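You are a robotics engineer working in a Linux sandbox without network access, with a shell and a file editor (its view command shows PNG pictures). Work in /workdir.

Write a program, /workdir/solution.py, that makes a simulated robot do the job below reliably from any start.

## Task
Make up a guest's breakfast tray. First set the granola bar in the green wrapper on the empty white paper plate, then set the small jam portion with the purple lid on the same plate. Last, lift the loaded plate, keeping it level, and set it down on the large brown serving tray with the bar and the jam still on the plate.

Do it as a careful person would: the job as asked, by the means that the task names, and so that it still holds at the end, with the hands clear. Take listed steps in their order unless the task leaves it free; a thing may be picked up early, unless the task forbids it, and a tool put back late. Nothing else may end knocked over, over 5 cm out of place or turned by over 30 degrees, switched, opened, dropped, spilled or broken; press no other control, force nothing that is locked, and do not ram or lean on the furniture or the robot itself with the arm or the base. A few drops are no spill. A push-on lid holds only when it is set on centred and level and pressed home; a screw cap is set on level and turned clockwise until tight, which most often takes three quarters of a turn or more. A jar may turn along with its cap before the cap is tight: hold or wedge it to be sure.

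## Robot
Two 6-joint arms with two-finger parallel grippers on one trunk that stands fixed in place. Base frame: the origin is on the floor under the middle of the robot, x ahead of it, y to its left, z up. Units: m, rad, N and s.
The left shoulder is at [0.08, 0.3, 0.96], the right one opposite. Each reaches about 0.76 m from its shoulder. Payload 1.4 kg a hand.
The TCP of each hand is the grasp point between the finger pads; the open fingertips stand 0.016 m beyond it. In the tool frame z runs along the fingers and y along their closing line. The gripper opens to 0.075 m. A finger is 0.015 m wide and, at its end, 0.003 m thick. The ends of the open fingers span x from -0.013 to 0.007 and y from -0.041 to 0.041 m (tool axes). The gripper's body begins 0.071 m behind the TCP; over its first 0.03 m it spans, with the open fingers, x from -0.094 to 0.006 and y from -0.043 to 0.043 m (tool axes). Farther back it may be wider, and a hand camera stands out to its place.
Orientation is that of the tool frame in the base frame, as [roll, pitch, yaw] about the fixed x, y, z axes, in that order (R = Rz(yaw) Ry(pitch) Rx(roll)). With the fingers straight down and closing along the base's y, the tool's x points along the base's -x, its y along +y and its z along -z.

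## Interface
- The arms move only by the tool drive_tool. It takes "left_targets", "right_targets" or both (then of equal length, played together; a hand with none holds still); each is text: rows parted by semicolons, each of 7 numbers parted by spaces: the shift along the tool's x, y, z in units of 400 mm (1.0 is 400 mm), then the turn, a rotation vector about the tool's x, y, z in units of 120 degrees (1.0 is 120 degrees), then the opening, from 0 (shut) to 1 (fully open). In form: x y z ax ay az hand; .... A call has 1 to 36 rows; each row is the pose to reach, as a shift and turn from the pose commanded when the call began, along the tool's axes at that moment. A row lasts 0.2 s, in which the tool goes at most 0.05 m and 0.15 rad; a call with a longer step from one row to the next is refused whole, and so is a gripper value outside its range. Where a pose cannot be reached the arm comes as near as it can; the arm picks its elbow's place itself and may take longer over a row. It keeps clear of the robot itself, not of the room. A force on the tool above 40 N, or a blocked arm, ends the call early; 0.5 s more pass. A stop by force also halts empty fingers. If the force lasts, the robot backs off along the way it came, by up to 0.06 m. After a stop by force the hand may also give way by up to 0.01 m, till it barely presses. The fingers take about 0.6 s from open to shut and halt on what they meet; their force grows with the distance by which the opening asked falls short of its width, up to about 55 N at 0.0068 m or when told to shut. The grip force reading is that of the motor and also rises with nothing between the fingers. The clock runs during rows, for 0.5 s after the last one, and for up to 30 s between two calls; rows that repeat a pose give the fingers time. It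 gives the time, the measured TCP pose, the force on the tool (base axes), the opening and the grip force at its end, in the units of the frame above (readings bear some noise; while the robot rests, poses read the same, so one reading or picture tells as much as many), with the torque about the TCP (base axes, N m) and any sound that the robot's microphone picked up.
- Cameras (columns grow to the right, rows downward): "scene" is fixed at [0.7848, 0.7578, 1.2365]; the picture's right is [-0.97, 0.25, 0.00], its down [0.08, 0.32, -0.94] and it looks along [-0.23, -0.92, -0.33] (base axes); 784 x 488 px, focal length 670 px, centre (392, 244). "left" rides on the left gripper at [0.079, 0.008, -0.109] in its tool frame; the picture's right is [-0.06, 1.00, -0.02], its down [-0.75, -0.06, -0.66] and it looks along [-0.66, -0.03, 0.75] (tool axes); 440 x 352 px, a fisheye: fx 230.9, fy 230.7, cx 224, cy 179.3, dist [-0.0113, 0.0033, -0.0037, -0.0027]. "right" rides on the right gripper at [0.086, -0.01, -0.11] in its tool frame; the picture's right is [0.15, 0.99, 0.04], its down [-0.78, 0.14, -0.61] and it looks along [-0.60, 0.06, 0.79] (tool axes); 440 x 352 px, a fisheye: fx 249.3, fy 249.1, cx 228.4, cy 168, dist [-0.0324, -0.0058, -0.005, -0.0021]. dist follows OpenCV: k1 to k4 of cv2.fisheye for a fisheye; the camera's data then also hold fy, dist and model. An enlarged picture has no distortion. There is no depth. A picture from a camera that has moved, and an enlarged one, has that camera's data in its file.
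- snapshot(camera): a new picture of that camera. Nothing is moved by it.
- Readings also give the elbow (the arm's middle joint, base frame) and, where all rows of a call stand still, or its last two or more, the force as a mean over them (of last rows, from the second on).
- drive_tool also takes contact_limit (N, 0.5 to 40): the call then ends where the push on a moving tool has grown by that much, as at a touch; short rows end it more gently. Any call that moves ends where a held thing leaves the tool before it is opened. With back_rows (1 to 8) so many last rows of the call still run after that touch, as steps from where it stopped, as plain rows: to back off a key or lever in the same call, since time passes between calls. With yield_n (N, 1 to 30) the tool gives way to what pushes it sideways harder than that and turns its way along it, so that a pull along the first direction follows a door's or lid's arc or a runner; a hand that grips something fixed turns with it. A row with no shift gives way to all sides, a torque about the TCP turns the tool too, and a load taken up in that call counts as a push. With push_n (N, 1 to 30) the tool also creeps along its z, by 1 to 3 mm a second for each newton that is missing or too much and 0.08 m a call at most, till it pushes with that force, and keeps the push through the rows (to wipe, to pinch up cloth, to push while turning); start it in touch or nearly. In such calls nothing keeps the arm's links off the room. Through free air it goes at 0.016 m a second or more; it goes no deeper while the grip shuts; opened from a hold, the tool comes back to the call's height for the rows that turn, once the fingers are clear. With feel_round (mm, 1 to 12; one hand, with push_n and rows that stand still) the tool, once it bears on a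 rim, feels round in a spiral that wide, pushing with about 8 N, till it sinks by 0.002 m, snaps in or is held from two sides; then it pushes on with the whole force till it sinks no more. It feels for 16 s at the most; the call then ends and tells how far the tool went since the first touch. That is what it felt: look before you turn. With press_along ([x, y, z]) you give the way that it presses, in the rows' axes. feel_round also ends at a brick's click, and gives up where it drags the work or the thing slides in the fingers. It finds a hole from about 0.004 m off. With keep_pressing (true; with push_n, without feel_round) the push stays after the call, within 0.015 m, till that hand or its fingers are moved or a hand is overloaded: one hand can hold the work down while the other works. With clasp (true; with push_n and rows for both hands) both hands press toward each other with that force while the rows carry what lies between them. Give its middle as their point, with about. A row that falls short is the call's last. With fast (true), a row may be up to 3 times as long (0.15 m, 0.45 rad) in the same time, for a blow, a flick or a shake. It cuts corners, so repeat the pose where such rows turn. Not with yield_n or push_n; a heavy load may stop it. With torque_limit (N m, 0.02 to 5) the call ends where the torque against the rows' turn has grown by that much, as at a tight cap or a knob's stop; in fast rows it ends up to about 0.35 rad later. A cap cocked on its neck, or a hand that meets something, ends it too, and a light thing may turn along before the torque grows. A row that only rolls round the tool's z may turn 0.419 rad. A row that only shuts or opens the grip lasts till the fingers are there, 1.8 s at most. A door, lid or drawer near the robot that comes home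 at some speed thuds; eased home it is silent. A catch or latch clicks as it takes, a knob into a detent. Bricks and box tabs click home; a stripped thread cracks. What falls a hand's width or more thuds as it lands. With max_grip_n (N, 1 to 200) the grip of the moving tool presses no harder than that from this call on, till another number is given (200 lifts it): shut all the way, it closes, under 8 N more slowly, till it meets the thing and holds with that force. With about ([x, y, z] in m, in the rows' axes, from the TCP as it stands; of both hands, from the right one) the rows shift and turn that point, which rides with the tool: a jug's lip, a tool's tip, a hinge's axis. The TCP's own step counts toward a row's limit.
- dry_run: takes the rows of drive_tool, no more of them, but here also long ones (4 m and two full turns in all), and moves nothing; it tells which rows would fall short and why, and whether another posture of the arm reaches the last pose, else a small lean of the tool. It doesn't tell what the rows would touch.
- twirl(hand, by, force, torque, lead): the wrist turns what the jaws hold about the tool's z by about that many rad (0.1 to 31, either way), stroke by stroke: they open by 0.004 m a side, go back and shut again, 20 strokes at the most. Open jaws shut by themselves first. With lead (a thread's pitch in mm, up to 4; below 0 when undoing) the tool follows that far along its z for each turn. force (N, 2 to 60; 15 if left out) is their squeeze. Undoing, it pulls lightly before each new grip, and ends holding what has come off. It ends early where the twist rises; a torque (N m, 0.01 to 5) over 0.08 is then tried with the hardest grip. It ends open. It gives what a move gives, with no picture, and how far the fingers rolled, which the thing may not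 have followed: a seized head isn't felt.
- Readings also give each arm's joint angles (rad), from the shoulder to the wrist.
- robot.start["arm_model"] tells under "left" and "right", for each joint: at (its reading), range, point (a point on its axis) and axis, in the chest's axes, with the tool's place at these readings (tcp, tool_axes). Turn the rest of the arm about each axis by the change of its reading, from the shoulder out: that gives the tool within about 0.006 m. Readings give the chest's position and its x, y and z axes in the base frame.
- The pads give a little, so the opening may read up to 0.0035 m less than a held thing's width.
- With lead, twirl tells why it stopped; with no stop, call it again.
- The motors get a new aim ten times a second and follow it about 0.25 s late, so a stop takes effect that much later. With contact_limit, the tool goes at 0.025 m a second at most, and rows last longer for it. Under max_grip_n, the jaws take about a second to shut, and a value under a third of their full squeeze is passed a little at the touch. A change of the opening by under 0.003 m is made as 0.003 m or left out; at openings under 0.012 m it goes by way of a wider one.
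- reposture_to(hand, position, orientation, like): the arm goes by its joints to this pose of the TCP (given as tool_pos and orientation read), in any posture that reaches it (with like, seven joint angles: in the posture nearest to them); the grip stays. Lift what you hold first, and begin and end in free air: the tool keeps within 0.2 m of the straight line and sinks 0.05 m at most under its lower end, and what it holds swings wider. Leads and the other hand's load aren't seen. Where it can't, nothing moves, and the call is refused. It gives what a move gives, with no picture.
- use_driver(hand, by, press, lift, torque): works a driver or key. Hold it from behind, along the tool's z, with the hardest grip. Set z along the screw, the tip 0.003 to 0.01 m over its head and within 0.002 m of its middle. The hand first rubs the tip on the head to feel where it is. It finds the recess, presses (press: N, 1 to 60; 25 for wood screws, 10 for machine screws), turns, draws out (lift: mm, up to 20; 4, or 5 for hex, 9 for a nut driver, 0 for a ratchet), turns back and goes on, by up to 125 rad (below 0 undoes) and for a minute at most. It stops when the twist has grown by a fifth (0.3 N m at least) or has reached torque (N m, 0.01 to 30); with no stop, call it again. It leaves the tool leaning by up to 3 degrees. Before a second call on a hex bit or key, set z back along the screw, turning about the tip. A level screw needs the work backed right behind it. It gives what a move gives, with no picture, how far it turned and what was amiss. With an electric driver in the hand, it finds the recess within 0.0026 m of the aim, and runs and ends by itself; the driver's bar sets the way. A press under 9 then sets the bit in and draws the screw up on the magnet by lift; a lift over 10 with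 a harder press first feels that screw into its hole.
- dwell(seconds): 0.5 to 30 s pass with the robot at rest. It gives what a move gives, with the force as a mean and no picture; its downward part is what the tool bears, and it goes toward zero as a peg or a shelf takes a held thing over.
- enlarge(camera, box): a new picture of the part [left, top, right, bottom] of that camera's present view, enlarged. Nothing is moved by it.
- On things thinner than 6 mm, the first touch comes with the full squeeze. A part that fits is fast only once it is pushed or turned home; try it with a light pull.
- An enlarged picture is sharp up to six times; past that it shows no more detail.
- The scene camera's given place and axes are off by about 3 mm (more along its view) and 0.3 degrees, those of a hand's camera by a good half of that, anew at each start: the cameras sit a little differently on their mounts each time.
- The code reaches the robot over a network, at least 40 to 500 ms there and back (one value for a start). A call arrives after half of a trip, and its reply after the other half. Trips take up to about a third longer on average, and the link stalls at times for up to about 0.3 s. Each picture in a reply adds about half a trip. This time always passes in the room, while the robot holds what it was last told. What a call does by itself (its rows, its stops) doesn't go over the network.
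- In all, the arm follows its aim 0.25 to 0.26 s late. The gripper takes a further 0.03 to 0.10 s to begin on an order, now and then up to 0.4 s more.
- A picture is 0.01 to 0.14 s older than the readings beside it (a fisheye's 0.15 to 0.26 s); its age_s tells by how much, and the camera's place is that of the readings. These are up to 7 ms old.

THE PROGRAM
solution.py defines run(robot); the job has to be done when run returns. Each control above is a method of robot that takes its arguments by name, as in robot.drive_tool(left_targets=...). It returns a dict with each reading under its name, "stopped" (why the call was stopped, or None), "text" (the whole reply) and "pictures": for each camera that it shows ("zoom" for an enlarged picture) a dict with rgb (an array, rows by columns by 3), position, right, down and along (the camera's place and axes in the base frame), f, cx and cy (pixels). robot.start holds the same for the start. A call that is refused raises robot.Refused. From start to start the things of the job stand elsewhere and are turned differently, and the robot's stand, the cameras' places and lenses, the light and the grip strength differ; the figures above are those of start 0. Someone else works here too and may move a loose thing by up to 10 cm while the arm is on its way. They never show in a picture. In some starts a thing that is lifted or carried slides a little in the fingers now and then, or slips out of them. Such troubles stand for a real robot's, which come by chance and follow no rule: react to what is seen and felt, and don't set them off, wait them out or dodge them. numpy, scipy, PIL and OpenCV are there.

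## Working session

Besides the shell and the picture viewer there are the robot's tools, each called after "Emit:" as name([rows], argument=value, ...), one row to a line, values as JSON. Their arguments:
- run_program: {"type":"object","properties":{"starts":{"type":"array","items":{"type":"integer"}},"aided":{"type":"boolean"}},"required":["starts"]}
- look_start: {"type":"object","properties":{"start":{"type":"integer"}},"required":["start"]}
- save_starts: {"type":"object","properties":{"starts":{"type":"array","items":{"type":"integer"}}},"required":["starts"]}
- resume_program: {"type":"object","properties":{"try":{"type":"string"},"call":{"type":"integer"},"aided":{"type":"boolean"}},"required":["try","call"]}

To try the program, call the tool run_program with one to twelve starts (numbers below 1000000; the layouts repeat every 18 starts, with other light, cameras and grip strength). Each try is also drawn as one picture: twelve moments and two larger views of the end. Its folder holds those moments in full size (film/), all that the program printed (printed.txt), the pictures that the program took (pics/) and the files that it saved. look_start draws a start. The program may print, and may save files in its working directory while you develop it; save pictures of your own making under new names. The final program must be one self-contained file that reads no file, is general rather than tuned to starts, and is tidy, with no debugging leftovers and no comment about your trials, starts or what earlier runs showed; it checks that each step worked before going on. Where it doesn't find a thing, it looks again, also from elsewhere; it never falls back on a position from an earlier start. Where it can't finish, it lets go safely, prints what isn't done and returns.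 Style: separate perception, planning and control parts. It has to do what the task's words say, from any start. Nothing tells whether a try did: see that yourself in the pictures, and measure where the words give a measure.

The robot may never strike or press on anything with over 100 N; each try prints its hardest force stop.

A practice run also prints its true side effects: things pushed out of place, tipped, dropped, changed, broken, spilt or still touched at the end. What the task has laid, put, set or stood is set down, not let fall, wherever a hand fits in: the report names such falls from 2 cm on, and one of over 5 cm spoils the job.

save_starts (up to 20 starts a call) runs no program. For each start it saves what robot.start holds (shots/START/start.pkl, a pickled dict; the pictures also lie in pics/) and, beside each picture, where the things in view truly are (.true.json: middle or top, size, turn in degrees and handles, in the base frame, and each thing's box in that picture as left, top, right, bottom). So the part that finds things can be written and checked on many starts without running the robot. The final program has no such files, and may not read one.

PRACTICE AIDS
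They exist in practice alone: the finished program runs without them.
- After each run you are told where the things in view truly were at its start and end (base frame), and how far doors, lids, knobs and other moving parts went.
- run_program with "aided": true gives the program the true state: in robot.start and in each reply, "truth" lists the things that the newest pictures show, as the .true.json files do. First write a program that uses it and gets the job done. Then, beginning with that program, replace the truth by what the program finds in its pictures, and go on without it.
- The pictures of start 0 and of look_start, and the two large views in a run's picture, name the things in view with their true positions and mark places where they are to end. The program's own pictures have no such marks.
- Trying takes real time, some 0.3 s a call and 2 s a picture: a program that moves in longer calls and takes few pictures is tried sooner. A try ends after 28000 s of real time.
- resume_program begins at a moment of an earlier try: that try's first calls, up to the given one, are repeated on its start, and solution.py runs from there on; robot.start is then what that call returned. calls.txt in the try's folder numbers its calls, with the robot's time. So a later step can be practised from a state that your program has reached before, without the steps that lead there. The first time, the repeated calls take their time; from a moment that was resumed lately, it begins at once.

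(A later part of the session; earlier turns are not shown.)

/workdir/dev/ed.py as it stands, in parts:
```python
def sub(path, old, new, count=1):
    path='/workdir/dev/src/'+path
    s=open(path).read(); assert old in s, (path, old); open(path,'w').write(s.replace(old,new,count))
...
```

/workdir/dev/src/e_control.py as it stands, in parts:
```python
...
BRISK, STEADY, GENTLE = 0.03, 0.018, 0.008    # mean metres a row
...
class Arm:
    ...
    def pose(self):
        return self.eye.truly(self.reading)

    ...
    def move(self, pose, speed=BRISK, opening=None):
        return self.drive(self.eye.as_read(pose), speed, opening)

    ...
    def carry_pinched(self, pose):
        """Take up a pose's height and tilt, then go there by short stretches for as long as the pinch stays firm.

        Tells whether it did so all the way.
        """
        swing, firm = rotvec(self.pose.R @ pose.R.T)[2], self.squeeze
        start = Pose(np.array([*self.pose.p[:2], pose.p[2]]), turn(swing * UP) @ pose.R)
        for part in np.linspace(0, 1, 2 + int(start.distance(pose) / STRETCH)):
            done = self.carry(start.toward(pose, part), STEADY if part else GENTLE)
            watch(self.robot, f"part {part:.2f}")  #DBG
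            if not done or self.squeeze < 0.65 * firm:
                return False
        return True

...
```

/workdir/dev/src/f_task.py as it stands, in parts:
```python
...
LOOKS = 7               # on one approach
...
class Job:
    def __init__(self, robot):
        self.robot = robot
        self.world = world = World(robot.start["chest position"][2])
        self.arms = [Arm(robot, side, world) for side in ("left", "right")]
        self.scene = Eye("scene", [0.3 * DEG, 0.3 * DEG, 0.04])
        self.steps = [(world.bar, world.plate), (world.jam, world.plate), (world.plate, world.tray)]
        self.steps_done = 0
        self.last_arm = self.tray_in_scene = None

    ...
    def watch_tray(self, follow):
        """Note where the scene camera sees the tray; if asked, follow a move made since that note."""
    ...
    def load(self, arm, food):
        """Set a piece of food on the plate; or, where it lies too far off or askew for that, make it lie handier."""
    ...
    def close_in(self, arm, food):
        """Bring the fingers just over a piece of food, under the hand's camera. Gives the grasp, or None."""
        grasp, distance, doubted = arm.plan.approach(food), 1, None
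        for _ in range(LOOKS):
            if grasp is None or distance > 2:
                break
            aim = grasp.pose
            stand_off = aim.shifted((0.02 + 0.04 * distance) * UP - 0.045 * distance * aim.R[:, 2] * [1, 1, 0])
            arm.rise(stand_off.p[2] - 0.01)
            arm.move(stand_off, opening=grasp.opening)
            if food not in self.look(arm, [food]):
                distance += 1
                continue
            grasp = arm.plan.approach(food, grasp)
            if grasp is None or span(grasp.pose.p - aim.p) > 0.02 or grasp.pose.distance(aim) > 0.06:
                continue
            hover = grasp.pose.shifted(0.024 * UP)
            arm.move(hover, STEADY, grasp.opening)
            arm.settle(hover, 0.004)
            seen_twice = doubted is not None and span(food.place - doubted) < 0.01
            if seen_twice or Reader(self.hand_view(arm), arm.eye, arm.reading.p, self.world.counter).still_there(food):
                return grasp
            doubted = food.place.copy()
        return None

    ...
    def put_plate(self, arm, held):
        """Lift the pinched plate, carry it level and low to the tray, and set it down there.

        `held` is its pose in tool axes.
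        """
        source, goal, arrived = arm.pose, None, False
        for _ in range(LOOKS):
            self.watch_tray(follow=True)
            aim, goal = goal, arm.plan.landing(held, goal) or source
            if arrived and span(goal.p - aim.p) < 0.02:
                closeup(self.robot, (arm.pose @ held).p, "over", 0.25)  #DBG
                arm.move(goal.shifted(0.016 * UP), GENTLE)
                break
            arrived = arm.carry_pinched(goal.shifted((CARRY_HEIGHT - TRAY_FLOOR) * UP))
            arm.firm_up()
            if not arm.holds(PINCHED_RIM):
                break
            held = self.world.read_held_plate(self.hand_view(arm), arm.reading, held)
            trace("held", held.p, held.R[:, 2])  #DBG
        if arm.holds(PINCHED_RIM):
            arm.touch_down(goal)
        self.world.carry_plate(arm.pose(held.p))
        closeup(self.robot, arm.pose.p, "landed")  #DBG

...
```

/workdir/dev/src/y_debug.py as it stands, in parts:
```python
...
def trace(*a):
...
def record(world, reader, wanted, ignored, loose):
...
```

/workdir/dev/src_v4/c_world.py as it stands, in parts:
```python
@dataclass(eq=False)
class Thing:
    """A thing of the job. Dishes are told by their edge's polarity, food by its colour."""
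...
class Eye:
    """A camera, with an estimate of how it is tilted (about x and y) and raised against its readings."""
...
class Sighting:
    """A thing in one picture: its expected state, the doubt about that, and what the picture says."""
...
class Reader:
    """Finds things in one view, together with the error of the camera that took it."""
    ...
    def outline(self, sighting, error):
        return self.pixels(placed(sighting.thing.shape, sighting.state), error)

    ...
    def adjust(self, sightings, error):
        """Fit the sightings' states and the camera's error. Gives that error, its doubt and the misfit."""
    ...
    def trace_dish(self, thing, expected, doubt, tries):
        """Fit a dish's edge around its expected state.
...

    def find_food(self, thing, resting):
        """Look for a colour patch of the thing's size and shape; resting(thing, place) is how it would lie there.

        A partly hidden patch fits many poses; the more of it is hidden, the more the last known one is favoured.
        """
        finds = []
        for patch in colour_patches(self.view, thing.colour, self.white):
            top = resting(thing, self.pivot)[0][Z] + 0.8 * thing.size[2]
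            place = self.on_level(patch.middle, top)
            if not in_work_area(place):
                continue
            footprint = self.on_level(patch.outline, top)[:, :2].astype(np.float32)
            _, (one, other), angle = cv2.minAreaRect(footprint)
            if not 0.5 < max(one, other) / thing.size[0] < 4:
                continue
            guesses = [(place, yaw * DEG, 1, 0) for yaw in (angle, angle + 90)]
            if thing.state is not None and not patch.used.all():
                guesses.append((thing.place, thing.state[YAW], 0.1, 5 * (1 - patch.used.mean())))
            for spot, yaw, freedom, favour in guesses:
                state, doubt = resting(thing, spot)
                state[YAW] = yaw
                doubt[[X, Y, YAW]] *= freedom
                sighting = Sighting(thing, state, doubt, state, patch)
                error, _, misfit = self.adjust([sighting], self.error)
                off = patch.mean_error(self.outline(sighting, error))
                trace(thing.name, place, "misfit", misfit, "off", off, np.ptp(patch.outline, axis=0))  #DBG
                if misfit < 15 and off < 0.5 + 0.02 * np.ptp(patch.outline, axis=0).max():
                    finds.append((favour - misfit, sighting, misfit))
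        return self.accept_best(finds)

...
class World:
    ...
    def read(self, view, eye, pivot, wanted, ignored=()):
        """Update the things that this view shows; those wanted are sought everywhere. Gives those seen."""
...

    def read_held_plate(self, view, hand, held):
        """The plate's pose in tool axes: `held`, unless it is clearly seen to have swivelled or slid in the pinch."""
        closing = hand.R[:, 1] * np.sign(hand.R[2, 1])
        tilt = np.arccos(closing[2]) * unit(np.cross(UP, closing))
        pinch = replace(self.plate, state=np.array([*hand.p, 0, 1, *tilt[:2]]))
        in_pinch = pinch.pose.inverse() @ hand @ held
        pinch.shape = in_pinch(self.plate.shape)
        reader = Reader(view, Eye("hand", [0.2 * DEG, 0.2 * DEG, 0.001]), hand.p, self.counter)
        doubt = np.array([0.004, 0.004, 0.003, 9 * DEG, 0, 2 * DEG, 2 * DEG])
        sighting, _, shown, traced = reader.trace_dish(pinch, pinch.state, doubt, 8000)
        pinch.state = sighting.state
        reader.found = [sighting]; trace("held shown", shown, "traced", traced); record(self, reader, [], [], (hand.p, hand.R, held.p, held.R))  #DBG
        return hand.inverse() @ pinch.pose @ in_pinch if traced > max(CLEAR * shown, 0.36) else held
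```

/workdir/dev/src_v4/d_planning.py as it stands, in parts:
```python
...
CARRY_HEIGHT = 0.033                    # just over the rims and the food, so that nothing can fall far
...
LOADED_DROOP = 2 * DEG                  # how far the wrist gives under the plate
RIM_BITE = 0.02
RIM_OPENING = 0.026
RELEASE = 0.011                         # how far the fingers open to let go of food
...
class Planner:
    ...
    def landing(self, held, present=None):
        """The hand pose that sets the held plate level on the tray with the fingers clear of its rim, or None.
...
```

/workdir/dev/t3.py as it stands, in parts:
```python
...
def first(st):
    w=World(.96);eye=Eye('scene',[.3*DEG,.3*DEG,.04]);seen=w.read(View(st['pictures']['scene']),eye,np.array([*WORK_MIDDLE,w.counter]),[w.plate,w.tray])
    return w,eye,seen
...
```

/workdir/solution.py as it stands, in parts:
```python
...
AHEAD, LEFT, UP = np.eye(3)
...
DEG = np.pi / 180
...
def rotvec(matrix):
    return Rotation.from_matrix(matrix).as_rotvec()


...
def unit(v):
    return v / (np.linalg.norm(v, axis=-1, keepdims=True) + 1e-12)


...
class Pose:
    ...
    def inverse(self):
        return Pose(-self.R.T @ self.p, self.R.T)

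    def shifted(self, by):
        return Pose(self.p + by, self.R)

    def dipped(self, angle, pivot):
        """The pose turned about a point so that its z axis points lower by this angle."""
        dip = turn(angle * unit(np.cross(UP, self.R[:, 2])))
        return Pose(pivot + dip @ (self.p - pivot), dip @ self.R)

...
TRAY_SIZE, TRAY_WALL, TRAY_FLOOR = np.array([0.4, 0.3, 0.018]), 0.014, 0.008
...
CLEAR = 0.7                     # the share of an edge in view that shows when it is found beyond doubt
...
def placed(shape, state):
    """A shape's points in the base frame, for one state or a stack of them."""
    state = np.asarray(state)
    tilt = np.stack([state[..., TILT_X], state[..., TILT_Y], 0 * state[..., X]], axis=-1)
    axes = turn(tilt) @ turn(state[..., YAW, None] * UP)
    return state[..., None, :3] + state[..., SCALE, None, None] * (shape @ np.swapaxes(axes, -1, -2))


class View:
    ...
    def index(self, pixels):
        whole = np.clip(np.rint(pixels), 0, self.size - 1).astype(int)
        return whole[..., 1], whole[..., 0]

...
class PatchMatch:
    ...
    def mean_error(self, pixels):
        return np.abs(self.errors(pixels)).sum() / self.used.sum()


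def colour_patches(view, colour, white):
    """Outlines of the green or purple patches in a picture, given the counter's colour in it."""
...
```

```bash
cd /workdir/dev && python3 - <<'EOF'
import pickle,glob
for d in sorted(glob.glob('../runs/080_*')):
    for k,e in enumerate(pickle.load(open(d+'/log.pkl','rb'))):
        print(d.split('_start')[1],k,'t%2d'%e['truth']['paper plate']['tilt'],' '.join(f"{w*1e3:.1f}/{f:4.1f}" for w,f in e['W']))
EOF
```

```text
128 0 t 3 3.3/ 6.9 3.3/ 7.0 3.3/ 7.3 3.3/ 6.3 3.3/ 6.4 3.3/ 6.0
128 1 t 4 3.0/ 9.1 3.0/10.4 3.0/ 9.6 3.0/ 9.9 3.0/ 9.7 3.0/ 9.6
128 2 t 6 2.6/ 9.0 2.6/ 8.7 2.6/ 8.9 2.6/ 8.9 2.6/ 8.9 2.2/ 7.6
128 3 t 7 2.2/ 9.5 2.2/ 9.2 2.2/ 9.2 5.9/ 3.3 2.2/ 6.6 2.2/ 6.5
128 4 t 5 2.2/ 9.2 4.1/ 3.2 2.2/ 9.1 2.2/ 9.6 2.2/ 9.2 2.2/ 8.9
128 5 t 6 2.2/ 9.7 2.2/ 9.7 5.9/ 3.4 2.2/ 7.2 2.2/ 7.3 2.2/ 7.0
128 6 t 5 2.2/ 8.1 2.2/ 8.1 2.2/ 8.3 2.2/ 8.1 2.2/ 8.3 2.2/ 8.6
128 7 t 4 2.2/ 8.5 2.2/ 9.5 2.2/10.0 2.2/ 9.3 2.2/ 9.3 2.2/ 9.5
128 8 t 3 2.2/ 9.8 2.2/ 9.0 2.2/ 9.5 2.2/ 9.4 2.2/ 9.0 2.2/ 8.9
128 9 t 3 2.2/ 9.8 2.2/ 9.2 2.2/ 9.4 1.9/ 9.6 1.9/ 9.2 1.9/ 9.6
128 10 t 3 2.2/ 9.4 1.9/ 9.6 1.9/ 9.5 1.9/ 9.6 1.9/ 9.2 1.9/ 9.1
128 11 t 3 2.2/ 8.4 2.2/ 8.2 2.2/ 7.8 2.2/ 8.3 2.2/ 8.6 2.2/ 8.1
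128 12 t 3 2.2/ 9.4 2.2/ 9.4 2.2/ 9.8 2.2/10.0 2.2/ 9.1 2.2/ 9.8
128 13 t 3 2.2/ 9.5 2.2/ 8.7 2.2/ 9.4 2.2/ 9.9 2.2/ 9.8 2.2/10.0
130 0 t 2 3.0/10.6 3.0/10.9 3.0/10.1 3.0/10.7 3.0/10.9 3.0/11.4
130 1 t 3 3.2/ 8.3 3.2/ 8.1 3.0/ 6.8 3.0/ 6.9 3.0/ 7.5 3.0/ 8.1
130 2 t10 2.7/ 7.6 2.7/ 7.4 2.7/ 7.2 2.7/ 7.7 2.7/ 7.7 2.7/ 8.0
130 3 t 3 2.2/ 8.0 2.2/ 8.1 2.2/ 7.9 2.2/ 8.3 2.2/ 7.8 2.2/ 8.3
130 4 t 4 1.9/ 8.4 1.9/ 8.2 1.9/ 8.3 1.9/ 8.7 1.9/ 8.8 2.2/ 8.2
130 5 t 3 2.2/ 9.2 2.2/ 8.7 2.2/ 8.4 2.2/ 9.3 2.2/ 8.6 2.2/ 8.4
130 6 t 4 1.9/ 8.2 1.9/ 8.1 2.2/ 8.5 2.2/ 9.1 2.2/ 8.5 2.2/ 8.4
130 7 t 2 2.2/ 7.9 2.2/ 8.7 2.2/ 8.3 2.2/ 8.5 2.2/ 8.8 2.2/ 8.5
130 8 t 2 2.2/ 8.5 2.2/ 8.3 2.2/ 9.0 2.2/ 7.9 2.2/ 8.2 2.2/ 7.8
130 9 t 2 1.9/ 8.9 1.9/ 8.6 2.2/ 8.5 2.2/ 8.9 2.2/ 8.6 2.2/ 8.8
130 10 t 7 1.9/ 8.5 1.9/ 9.1 2.2/ 9.1 2.2/ 8.5 2.4/10.3 2.4/ 9.8
130 11 t 1 2.2/ 9.0 2.2/ 8.3 2.2/ 8.6 2.2/ 8.3 2.2/ 8.6 2.2/ 8.0
130 12 t 5 2.2/ 9.0 2.2/ 8.5 2.2/ 8.6 2.2/ 9.0 2.2/ 9.1 2.2/ 8.9
130 13 t 5 1.9/ 8.6 1.9/ 8.8 2.2/ 8.7 2.2/ 8.6 2.2/ 8.6 2.2/ 8.8
137 0 t 8 2.0/ 8.3 2.2/10.0 2.5/ 9.6 2.5/ 9.6 2.5/ 9.8 2.5/ 9.6
137 1 t 2 2.0/ 8.5 2.0/ 8.3 2.0/ 8.5 2.0/ 7.7 2.0/ 8.4 2.0/ 8.7
137 2 t 3 2.0/ 8.1 2.0/ 8.3 2.0/ 8.4 2.0/ 8.4 2.0/ 8.8 2.0/ 8.2
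137 3 t 9 2.0/ 8.5 2.2/ 9.6 2.2/ 9.3 2.2/ 9.6 2.2/ 9.1 2.2/ 9.5
137 4 t 2 2.0/ 8.4 2.0/ 8.2 2.0/ 7.9 2.0/ 8.2 2.0/ 8.1 2.0/ 8.1
137 5 t11 2.0/ 8.4 2.0/ 8.3 4.5/ 4.0 3.7/ 6.5 3.5/ 5.4 3.5/ 5.6
137 6 t 2 2.0/ 8.6 2.0/ 8.3 2.0/ 8.2 2.0/ 8.4 2.0/ 8.3 2.0/ 8.1
137 7 t 2 2.0/ 7.3 2.0/ 8.3 2.0/ 8.0 2.0/ 7.9 2.0/ 8.1 2.0/ 8.7
137 8 t 7 2.0/ 7.8 2.2/ 9.1 2.2/ 9.0 2.2/ 8.4 2.2/ 9.7 2.2/ 9.3
137 9 t 1 2.0/ 8.5 2.0/ 8.1 2.0/ 8.6 2.0/ 8.5 2.0/ 8.5 2.0/ 8.5
137 10 t 2 2.0/ 8.2 2.0/ 8.2 2.0/ 8.5 2.0/ 8.7 2.0/ 8.2 2.0/ 8.2
137 11 t 2 2.0/ 8.6 2.0/ 8.9 2.0/ 8.2 2.0/ 8.6 2.0/ 8.5 2.0/ 8.5
137 12 t 2 2.0/ 8.1 2.0/ 8.3 2.0/ 8.2 2.0/ 8.5 2.0/ 8.5 2.0/ 8.3
137 13 t 9 2.0/ 8.4 2.0/ 8.5 2.0/ 8.6 2.0/ 8.2 2.0/ 8.2 2.2/ 9.4
140 0 t 4 2.9/ 9.8 2.9/ 8.9 2.9/ 9.1 2.9/ 9.1 2.9/ 9.6 2.9/ 9.3
140 1 t 5 2.1/ 9.8 2.1/ 9.5 2.1/10.4 2.1/ 9.9 2.1/ 9.8 2.1/ 9.8
140 2 t13 2.1/ 9.4 2.1/10.1 4.8/ 3.2 3.8/ 6.1 3.8/ 5.5 3.8/ 5.4
140 3 t12 2.1/ 9.9 2.1/10.3 2.1/10.2 5.5/ 2.0 3.6/ 5.5 3.6/ 5.6
140 4 t 4 2.3/ 9.0 2.3/ 9.0 2.3/ 8.9 2.3/ 9.4 2.3/ 9.2 2.3/ 9.6
140 5 t 4 2.1/ 9.3 2.1/10.3 2.1/ 9.9 2.1/10.1 2.1/ 9.6 2.1/ 9.5
140 6 t 6 2.1/10.7 2.1/10.1 2.1/10.5 2.1/10.5 2.1/10.3 2.1/10.0
140 7 t12 2.1/10.3 2.1/ 9.5 4.6/ 3.9 3.6/ 5.8 2.9/ 1.4 2.1/11.4
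140 8 t 4 2.5/10.1 2.5/10.1 2.5/ 9.7 2.5/ 9.5 2.5/ 9.4 2.5/ 9.6
140 9 t 5 2.1/10.1 2.1/10.3 2.1/10.2 2.1/ 9.7 2.1/10.5 2.1/10.7
140 10 t 4 2.1/10.1 2.1/10.2 2.1/ 9.8 2.1/ 9.9 2.1/10.0 2.1/ 9.9
140 11 t 3 2.1/10.3 2.1/10.6 2.1/10.2 2.1/10.2 2.1/ 9.9 2.1/10.3
140 12 t 3 2.1/ 9.8 2.1/ 9.9 2.1/10.6 2.1/ 9.7 2.1/10.0 2.1/ 9.9
140 13 t 7 2.1/ 9.8 2.1/10.5 1.9/ 8.2 2.1/ 8.9 2.1/ 9.3 2.1/ 8.6
216 0 t 3 2.1/ 9.0 2.1/ 9.0 2.1/ 9.2 2.1/ 9.0 2.1/ 8.9 2.1/ 9.1
216 1 t 2 2.1/ 9.2 2.1/ 8.5 2.1/ 9.0 2.1/ 8.6 2.1/ 8.8 2.1/ 8.3
216 2 t12 2.1/ 8.5 3.5/ 3.9 3.4/ 9.4 3.2/ 9.3 3.0/ 8.3 3.0/ 8.7
216 3 t 5 1.9/ 8.8 1.9/ 9.0 1.9/ 9.1 2.1/ 9.1 2.1/ 8.3 2.1/ 9.4
216 4 t 3 2.1/ 8.6 2.1/ 9.6 2.1/ 9.2 2.1/ 9.2 2.2/ 9.4 2.2/ 9.7
216 5 t 5 2.1/ 8.8 1.9/ 8.8 1.9/ 8.4 2.1/ 8.8 2.1/ 8.9 2.1/ 8.9
216 6 t13 2.6/ 9.6 4.0/ 6.1 3.2/ 6.5 3.4/ 7.9 3.2/ 6.8 3.2/ 7.0
216 7 t 2 2.6/ 8.6 2.7/ 8.9 1.8/31.2 1.8/30.7 1.8/30.8 1.8/30.6
216 8 t15 1.9/ 8.9 2.1/ 9.4 2.1/ 9.1 3.0/ 8.7 2.9/ 7.2 2.7/ 6.3
216 9 t 5 2.1/ 8.9 2.1/ 9.5 2.1/ 9.5 2.1/ 9.7 2.1/ 9.2 2.1/ 9.4
216 10 t12 2.1/ 8.9 4.5/ 6.2 4.5/ 6.5 4.5/ 6.7 4.5/ 5.9 4.5/ 5.6
216 11 t14 1.9/ 9.4 2.1/ 9.6 5.1/ 3.0 3.8/ 4.3 3.0/ 6.9 3.0/ 7.5
216 12 t14 2.1/ 8.6 2.1/ 8.4 5.4/ 3.5 4.2/ 4.4 3.8/ 2.8 3.4/ 8.6
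216 13 t 5 2.1/ 8.9 2.1/ 9.0 2.1/ 9.4 2.1/ 9.3 2.1/ 9.6 2.1/ 8.8
28 0 t 3 2.1/ 8.2 2.1/ 8.5 6.3/ 3.3 2.1/ 9.3 2.1/ 9.1 2.1/ 8.7
28 1 t 5 2.1/ 8.8 4.9/ 4.1 2.1/ 8.8 2.1/ 9.5 2.1/10.2 2.1/ 9.4
28 2 t 2 2.1/ 8.6 2.1/ 8.7 2.1/ 8.4 2.1/ 8.5 2.1/ 8.6 2.1/ 8.3
28 3 t 1 2.1/ 8.5 2.1/ 8.7 2.1/ 8.7 2.1/ 8.1 2.1/ 8.1 2.1/ 8.1
28 4 t 1 2.1/ 8.3 2.1/ 8.7 2.1/ 8.1 2.1/ 8.4 2.1/ 8.9 2.1/ 8.1
28 5 t 2 2.1/ 8.1 2.1/ 7.7 2.1/ 8.1 2.1/ 7.8 2.1/ 7.9 2.1/ 7.9
28 6 t 1 2.1/ 8.2 2.1/ 8.6 2.1/ 8.1 2.1/ 7.6 2.1/ 8.5 2.1/ 8.7
28 7 t 1 2.1/ 8.1 2.1/ 7.8 2.1/ 7.9 2.1/ 8.2 2.1/ 8.3 2.1/ 8.0
28 8 t 1 2.1/ 8.2 2.1/ 8.5 2.1/ 7.9 2.1/ 8.7 2.1/ 8.5 2.1/ 8.2
28 9 t 1 2.1/ 8.6 2.1/ 8.3 2.1/ 8.3 2.1/ 8.5 2.1/ 8.6 2.1/ 8.1
28 10 t 2 2.1/ 8.0 2.1/ 8.0 2.1/ 7.5 2.1/ 7.6 2.1/ 8.1 2.1/ 7.7
28 11 t12 2.1/ 8.3 2.1/ 8.3 2.1/ 8.9 2.1/ 8.9 2.4/10.4 2.4/ 9.6
28 12 t 6 2.1/ 8.5 2.1/ 8.2 2.1/ 8.3 2.1/ 7.8 2.1/ 8.1 2.4/ 8.9
28 13 t 1 2.1/ 8.3 2.1/ 8.5 2.1/ 8.0 2.1/ 8.4 2.1/ 8.2 2.1/ 8.8
38 0 t 6 2.6/ 8.8 2.6/ 8.6 2.6/ 8.9 2.6/ 8.9 2.6/ 8.7 2.6/ 7.9
38 1 t 6 2.0/ 9.4 2.0/ 9.9 2.0/10.5 2.0/10.4 2.0/10.6 2.0/ 9.7
38 2 t10 2.0/ 9.4 2.3/10.6 2.3/11.0 2.3/10.7 2.3/10.7 2.3/11.1
38 3 t13 2.0/ 9.0 2.3/ 9.1 2.6/ 7.4 3.0/ 7.3 2.6/ 6.0 2.6/ 5.9
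38 4 t13 2.0/ 9.6 2.3/11.0 3.0/ 8.5 3.0/ 8.4 2.6/ 6.9 2.6/ 7.6
38 5 t 9 2.0/ 9.5 2.3/10.9 2.3/10.5 2.3/10.2 2.3/10.4 2.3/11.0
38 6 t 5 2.0/ 8.6 2.0/ 9.4 2.0/10.5 2.0/ 9.7 2.0/ 9.8 2.0/10.2
38 7 t13 2.0/ 8.7 2.3/10.7 2.6/ 7.1 2.6/ 6.5 2.6/ 5.9 2.6/ 6.0
38 8 t 8 2.0/ 8.7 2.3/10.3 2.3/10.0 2.3/10.9 2.3/10.8 2.3/10.5
38 9 t 8 2.0/ 9.1 2.3/10.7 2.3/10.2 2.3/10.5 2.3/10.5 2.3/11.0
38 10 t 8 2.0/ 9.7 2.3/10.5 2.3/11.2 2.3/11.0 2.3/10.8 2.3/10.8
38 11 t13 2.0/ 9.4 2.3/11.0 2.3/ 7.0 2.3/ 7.1 2.0/ 6.2 2.0/ 5.2
38 12 t12 2.0/ 8.9 3.0/ 5.6 3.3/ 8.1 3.3/ 8.0 3.0/ 6.1 3.0/ 6.2
38 13 t13 2.0/ 9.1 2.3/11.2 3.0/ 9.1 3.0/ 8.7 2.6/ 7.7 2.6/ 7.2
40 0 t 5 2.9/ 8.5 2.5/ 6.0 2.5/ 6.7 2.5/ 6.2 2.5/ 5.7 2.5/ 6.5
40 1 t 7 2.2/ 8.7 2.2/ 8.2 2.2/ 9.0 2.2/ 8.7 2.2/ 8.5 2.2/ 9.1
40 2 t11 2.2/ 8.8 2.0/ 8.8 4.0/ 4.3 3.4/ 7.2 3.1/ 5.0 3.1/ 5.2
40 3 t 6 2.2/ 8.3 2.2/ 7.8 2.2/ 7.5 2.2/ 7.8 2.2/ 8.0 2.2/ 9.0
40 4 t 4 2.0/ 8.2 2.0/ 8.0 2.0/ 9.0 2.0/ 8.7 2.0/ 8.1 2.0/ 8.4
40 5 t 9 2.0/ 8.9 2.0/ 8.6 2.3/ 9.9 2.3/10.4 2.3/ 9.6 2.3/10.3
40 6 t 5 2.0/ 8.3 2.2/ 9.0 2.2/ 8.9 2.2/ 8.7 2.2/ 9.6 2.2/ 9.2
40 7 t 3 2.2/ 8.7 2.0/ 9.0 2.2/ 8.4 2.2/ 8.6 2.2/ 8.2 2.2/ 8.9
40 8 t 4 2.0/ 8.8 2.2/ 8.4 2.2/ 9.1 2.2/ 8.5 2.2/ 8.9 2.2/ 8.7
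40 9 t 9 2.0/ 8.3 2.0/ 8.6 2.3/11.2 2.3/10.1 2.3/10.4 2.3/ 9.6
40 10 t 6 2.0/ 8.5 2.2/ 8.3 2.3/10.0 2.2/ 9.7 2.2/ 9.1 2.2/ 9.1
40 11 t11 2.0/ 8.3 2.2/ 8.1 4.0/ 2.6 3.2/ 7.0 2.9/ 5.5 2.9/ 5.0
40 12 t 8 2.0/ 8.8 3.4/ 3.8 3.1/ 7.5 3.1/ 8.4 2.9/ 7.1 2.9/ 7.2
40 13 t 4 2.2/ 8.8 2.2/ 8.2 2.2/ 8.6 2.2/ 8.8 2.2/ 8.4 2.2/ 9.0
```

```bash
cd /workdir/dev && cmp ../solution.py final_v1.py && cat ed.py chk.py && cp -r src src_v5 && python3 - <<'EOF'
from ed import sub
sub('src/f_task.py','Eye("scene", [0.3 * DEG, 0.3 * DEG, 0.04])','Eye("scene", [0.3 * DEG, 0.3 * DEG, 0.015])')

s=open('src/c_world.py').read()
i=s.index('    def read_held_plate')
s=s[:i]+'''    def read_held_plate(self, view, hand, held):
        """The plate's pose in tool axes: `held`, unless it is seen to have sagged, swivelled or slid in the pinch.

        The bar on it tells that roughly, and its rim closely, where that shows against what lies behind it.
        """
        closing = hand.R[:, 1] * np.sign(hand.R[2, 1])
        tilt = np.arccos(closing[2]) * unit(np.cross(UP, closing))
        pinch = replace(self.plate, state=np.array([*hand.p, 0, 1, *tilt[:2]]))
        in_pinch = pinch.pose.inverse() @ hand @ held
        reader = Reader(view, Eye("hand", [0.2 * DEG, 0.2 * DEG, 0.001]), hand.p, self.counter)
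        pinch.shape = (in_pinch @ self.plate.pose.inverse())(placed(self.bar.shape, self.bar.state))
        reader.follow_patch(pinch, self.bar.colour, np.array([0.006, 0.006, 0.002, 9 * DEG, 0, 5 * DEG, 5 * DEG]))
        trace("by bar", (hand.inverse() @ pinch.pose @ in_pinch).R[:, 2])  #DBG
        pinch.shape = in_pinch(self.plate.shape)
        doubt = np.array([0.004, 0.004, 0.003, 9 * DEG, 0, 2 * DEG, 2 * DEG])
        sighting, _, shown, traced = reader.trace_dish(pinch, pinch.state, doubt, 8000)
        if traced > max(CLEAR * shown, 0.36):
            pinch.state = sighting.state
        sighting.state = pinch.state; reader.found = [sighting]; trace("held shown", shown, "traced", traced); record(self, reader, [], [], (hand.p, hand.R, held.p, held.R))  #DBG
        return hand.inverse() @ pinch.pose @ in_pinch


'''
open('src/c_world.py','w').write(s)
sub('src/c_world.py','''    def find_food(self, thing, resting):''','''    def follow_patch(self, thing, colour, doubt):
        """Move a thing, within this doubt, onto the largest patch of a colour, if its outline then fits that."""
        for patch in colour_patches(self.view, colour, self.white)[:1]:
            sighting = Sighting(thing, thing.state, doubt, thing.state, patch)
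            error, _, misfit = self.adjust([sighting], self.error)
            trace("follow misfit", misfit, "off", patch.mean_error(self.outline(sighting, error)))  #DBG
            if misfit < 8 and patch.mean_error(self.outline(sighting, error)) < 1.5:
                thing.state = sighting.state

    def find_food(self, thing, resting):''')

sub('src/e_control.py','''        """Take up a pose's height and tilt, then go there by short stretches for as long as the pinch stays firm.

        Tells whether it did so all the way.
        """
        swing, firm = rotvec(self.pose.R @ pose.R.T)[2], self.squeeze
''','''        """Take up a pose's height and tilt, then go there by short stretches while nothing shifts in the pinch.

        Tells whether it did so all the way.
        """
        swing, width, squeeze = rotvec(self.pose.R @ pose.R.T)[2], self.width, self.squeeze
''')
sub('src/e_control.py','''            if not done or self.squeeze < 0.65 * firm:''','''            if not done or abs(self.width - width) > 0.00015 or self.squeeze < 0.65 * squeeze:''')

sub('src/d_planning.py','''RIM_BITE = 0.02
''','''LEAST_PITCH = 24 * DEG                  # any flatter, and the wrist would touch down before the plate
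RIM_BITE = 0.02
''')
sub('src/d_planning.py','''@dataclass
class Grasp:''','''def way_down(landing):
    """The hand poses in which to carry the plate to a landing, and in which to touch down there.

    A plate that has sagged in the pinch is level only with the wrist low: it goes higher, and lands far side first.
    """
    too_flat = max(LEAST_PITCH - np.arcsin(-landing.R[2, 2]), 0)
    return landing.shifted((CARRY_HEIGHT - TRAY_FLOOR + 0.04 * too_flat) * UP), landing.dipped(too_flat, landing.p)


@dataclass
class Grasp:''')
sub('src/f_task.py','''        for _ in range(LOOKS):
            self.watch_tray(follow=True)
            aim, goal = goal, arm.plan.landing(held, goal) or source
''','''        for _ in range(2 * LOOKS):
            self.watch_tray(follow=True)
            aim, goal = goal, arm.plan.landing(held, goal) or source
            carried, landed = way_down(goal)
''')
sub('src/f_task.py','arm.move(goal.shifted(0.016 * UP), GENTLE)','arm.move(landed.shifted(0.016 * UP), GENTLE)')
sub('src/f_task.py','arm.carry_pinched(goal.shifted((CARRY_HEIGHT - TRAY_FLOOR) * UP))','arm.carry_pinched(carried)')
EOF
./mk.sh && python3 -c "import sys; sys.path.insert(0,'..'); import solution; print('ok')"; sed -n '/def put_plate/,/def draw_out/p' src/f_task.py
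```

```text
def sub(path, old, new, count=1):
    path='/workdir/dev/src/'+path
    s=open(path).read(); assert old in s, (path, old); open(path,'w').write(s.replace(old,new,count))
def between(path, a, b, new):
    path='/workdir/dev/src/'+path
    s=open(path).read(); i=s.index(a); j=s.index(b,i) if b else len(s); open(path,'w').write(s[:i]+new+s[j:])
import dis,builtins,types,sys,re
src=open('/workdir/solution.py').read(); code=compile(src,'s','exec'); g={}; exec(code,g)
used=set();attrs=set()
def walk(c):
    for i in dis.get_instructions(c):
        if i.opname=='LOAD_GLOBAL' and i.argval not in g and not hasattr(builtins,i.argval): print('UNDEFINED',i.argval,c.co_name)
    for k in c.co_consts:
        if isinstance(k,types.CodeType): walk(k)
walk(code)
if len(sys.argv)>1:
    for n in sorted(set(g)|set(re.findall(r'def (\w+)',src))|set(re.findall(r'self\.(\w+)',src))):
        if not n.startswith('__') and len(re.findall(r'\b'+n+r'\b',src))<2: print('UNUSED',n)
ok
    def put_plate(self, arm, held):
        """Lift the pinched plate, carry it level and low to the tray, and set it down there.

        `held` is its pose in tool axes.
        """
        source, goal, arrived = arm.pose, None, False
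        for _ in range(LOOKS):
            self.watch_tray(follow=True)
            aim, goal = goal, arm.plan.landing(held, goal) or source
            if arrived and span(goal.p - aim.p) < 0.02:
                closeup(self.robot, (arm.pose @ held).p, "over", 0.25)  #DBG
                arm.move(goal.shifted(0.016 * UP), GENTLE)
                break
            arrived = arm.carry_pinched(goal.shifted((CARRY_HEIGHT - TRAY_FLOOR) * UP))
            arm.firm_up()
            if not arm.holds(PINCHED_RIM):
                break
            held = self.world.read_held_plate(self.hand_view(arm), arm.reading, held)
            trace("held", held.p, held.R[:, 2])  #DBG
        if arm.holds(PINCHED_RIM):
            arm.touch_down(goal)
        self.world.carry_plate(arm.pose(held.p))
        closeup(self.robot, arm.pose.p, "landed")  #DBG

    def draw_out(self, arm):Traceback (most recent call last):
  File "<stdin>", line 2, in <module>
  File "/workdir/dev/ed.py", line 3, in sub
    s=open(path).read(); assert old in s, (path, old); open(path,'w').write(s.replace(old,new,count))
      ~~~~^^^^^^
FileNotFoundError: [Errno 2] No such file or directory: '/workdir/dev/src/src/f_task.py'
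```

```bash
cd /workdir/dev && diff -r src src_v5 && python3 - <<'EOF'
from ed import sub
sub('f_task.py','Eye("scene", [0.3 * DEG, 0.3 * DEG, 0.04])','Eye("scene", [0.3 * DEG, 0.3 * DEG, 0.015])')

s=open('src/c_world.py').read()
i=s.index('    def read_held_plate')
s=s[:i]+'''    def read_held_plate(self, view, hand, held):
        """The plate's pose in tool axes: `held`, unless it is seen to have sagged, swivelled or slid in the pinch.

        The bar on it tells that roughly, and its rim closely, where that shows against what lies behind it.
        """
        closing = hand.R[:, 1] * np.sign(hand.R[2, 1])
        tilt = np.arccos(closing[2]) * unit(np.cross(UP, closing))
        pinch = replace(self.plate, state=np.array([*hand.p, 0, 1, *tilt[:2]]))
        in_pinch = pinch.pose.inverse() @ hand @ held
        reader = Reader(view, Eye("hand", [0.2 * DEG, 0.2 * DEG, 0.001]), hand.p, self.counter)
        pinch.shape = (in_pinch @ self.plate.pose.inverse())(placed(self.bar.shape, self.bar.state))
        reader.follow_patch(pinch, self.bar.colour, np.array([0.006, 0.006, 0.002, 9 * DEG, 0, 5 * DEG, 5 * DEG]))
        trace("by bar", (hand.inverse() @ pinch.pose @ in_pinch).R[:, 2])  #DBG
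        pinch.shape = in_pinch(self.plate.shape)
        doubt = np.array([0.004, 0.004, 0.003, 9 * DEG, 0, 2 * DEG, 2 * DEG])
        sighting, _, shown, traced = reader.trace_dish(pinch, pinch.state, doubt, 8000)
        if traced > max(CLEAR * shown, 0.36):
            pinch.state = sighting.state
        sighting.state = pinch.state; reader.found = [sighting]; trace("held shown", shown, "traced", traced); record(self, reader, [], [], (hand.p, hand.R, held.p, held.R))  #DBG
        return hand.inverse() @ pinch.pose @ in_pinch


'''
open('src/c_world.py','w').write(s)
sub('c_world.py','''    def find_food(self, thing, resting):''','''    def follow_patch(self, thing, colour, doubt):
        """Move a thing, within this doubt, onto the largest patch of a colour, if its outline then fits that."""
        for patch in colour_patches(self.view, colour, self.white)[:1]:
            sighting = Sighting(thing, thing.state, doubt, thing.state, patch)
            error, _, misfit = self.adjust([sighting], self.error)
            trace("follow misfit", misfit, "off", patch.mean_error(self.outline(sighting, error)))  #DBG
            if misfit < 8 and patch.mean_error(self.outline(sighting, error)) < 1.5:
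                thing.state = sighting.state

    def find_food(self, thing, resting):''')

sub('e_control.py','''        """Take up a pose's height and tilt, then go there by short stretches for as long as the pinch stays firm.

        Tells whether it did so all the way.
        """
        swing, firm = rotvec(self.pose.R @ pose.R.T)[2], self.squeeze
''','''        """Take up a pose's height and tilt, then go there by short stretches while nothing shifts in the pinch.

        Tells whether it did so all the way.
        """
        swing, width, squeeze = rotvec(self.pose.R @ pose.R.T)[2], self.width, self.squeeze
''')
sub('e_control.py','''            if not done or self.squeeze < 0.65 * firm:''','''            if not done or abs(self.width - width) > 0.00015 or self.squeeze < 0.65 * squeeze:''')

sub('d_planning.py','''RIM_BITE = 0.02
''','''LEAST_PITCH = 24 * DEG                  # any flatter, and the wrist would touch down before the plate
RIM_BITE = 0.02
''')
sub('d_planning.py','''@dataclass
class Grasp:''','''def way_down(landing):
    """The hand poses in which to carry the plate to a landing, and in which to touch down there.

    A plate that has sagged in the pinch is level only with the wrist low: it goes higher, and lands far side first.
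    """
    too_flat = max(LEAST_PITCH - np.arcsin(-landing.R[2, 2]), 0)
    return landing.shifted((CARRY_HEIGHT - TRAY_FLOOR + 0.04 * too_flat) * UP), landing.dipped(too_flat, landing.p)


@dataclass
class Grasp:''')
sub('f_task.py','''        for _ in range(LOOKS):
            self.watch_tray(follow=True)
            aim, goal = goal, arm.plan.landing(held, goal) or source
''','''        for _ in range(2 * LOOKS):
            self.watch_tray(follow=True)
            aim, goal = goal, arm.plan.landing(held, goal) or source
            carried, landed = way_down(goal)
''')
sub('f_task.py','arm.move(goal.shifted(0.016 * UP), GENTLE)','arm.move(landed.shifted(0.016 * UP), GENTLE)')
sub('f_task.py','arm.carry_pinched(goal.shifted((CARRY_HEIGHT - TRAY_FLOOR) * UP))','arm.carry_pinched(carried)')
EOF
./mk.sh && python3 -c "import sys; sys.path.insert(0,'..'); import solution; print('ok')"; diff -r src_v5 src | grep -c '^[<>]'
```

```text
ok
51
```

```bash
cd /workdir/dev && grep -c "way_down\|follow_patch" ../solution.py && python3 -c "import sys; sys.path.insert(0,'..'); import solution; print('ok')"; ls ../runs | tail -3
```

```text
4
ok
080_start28
080_start38
080_start40
```

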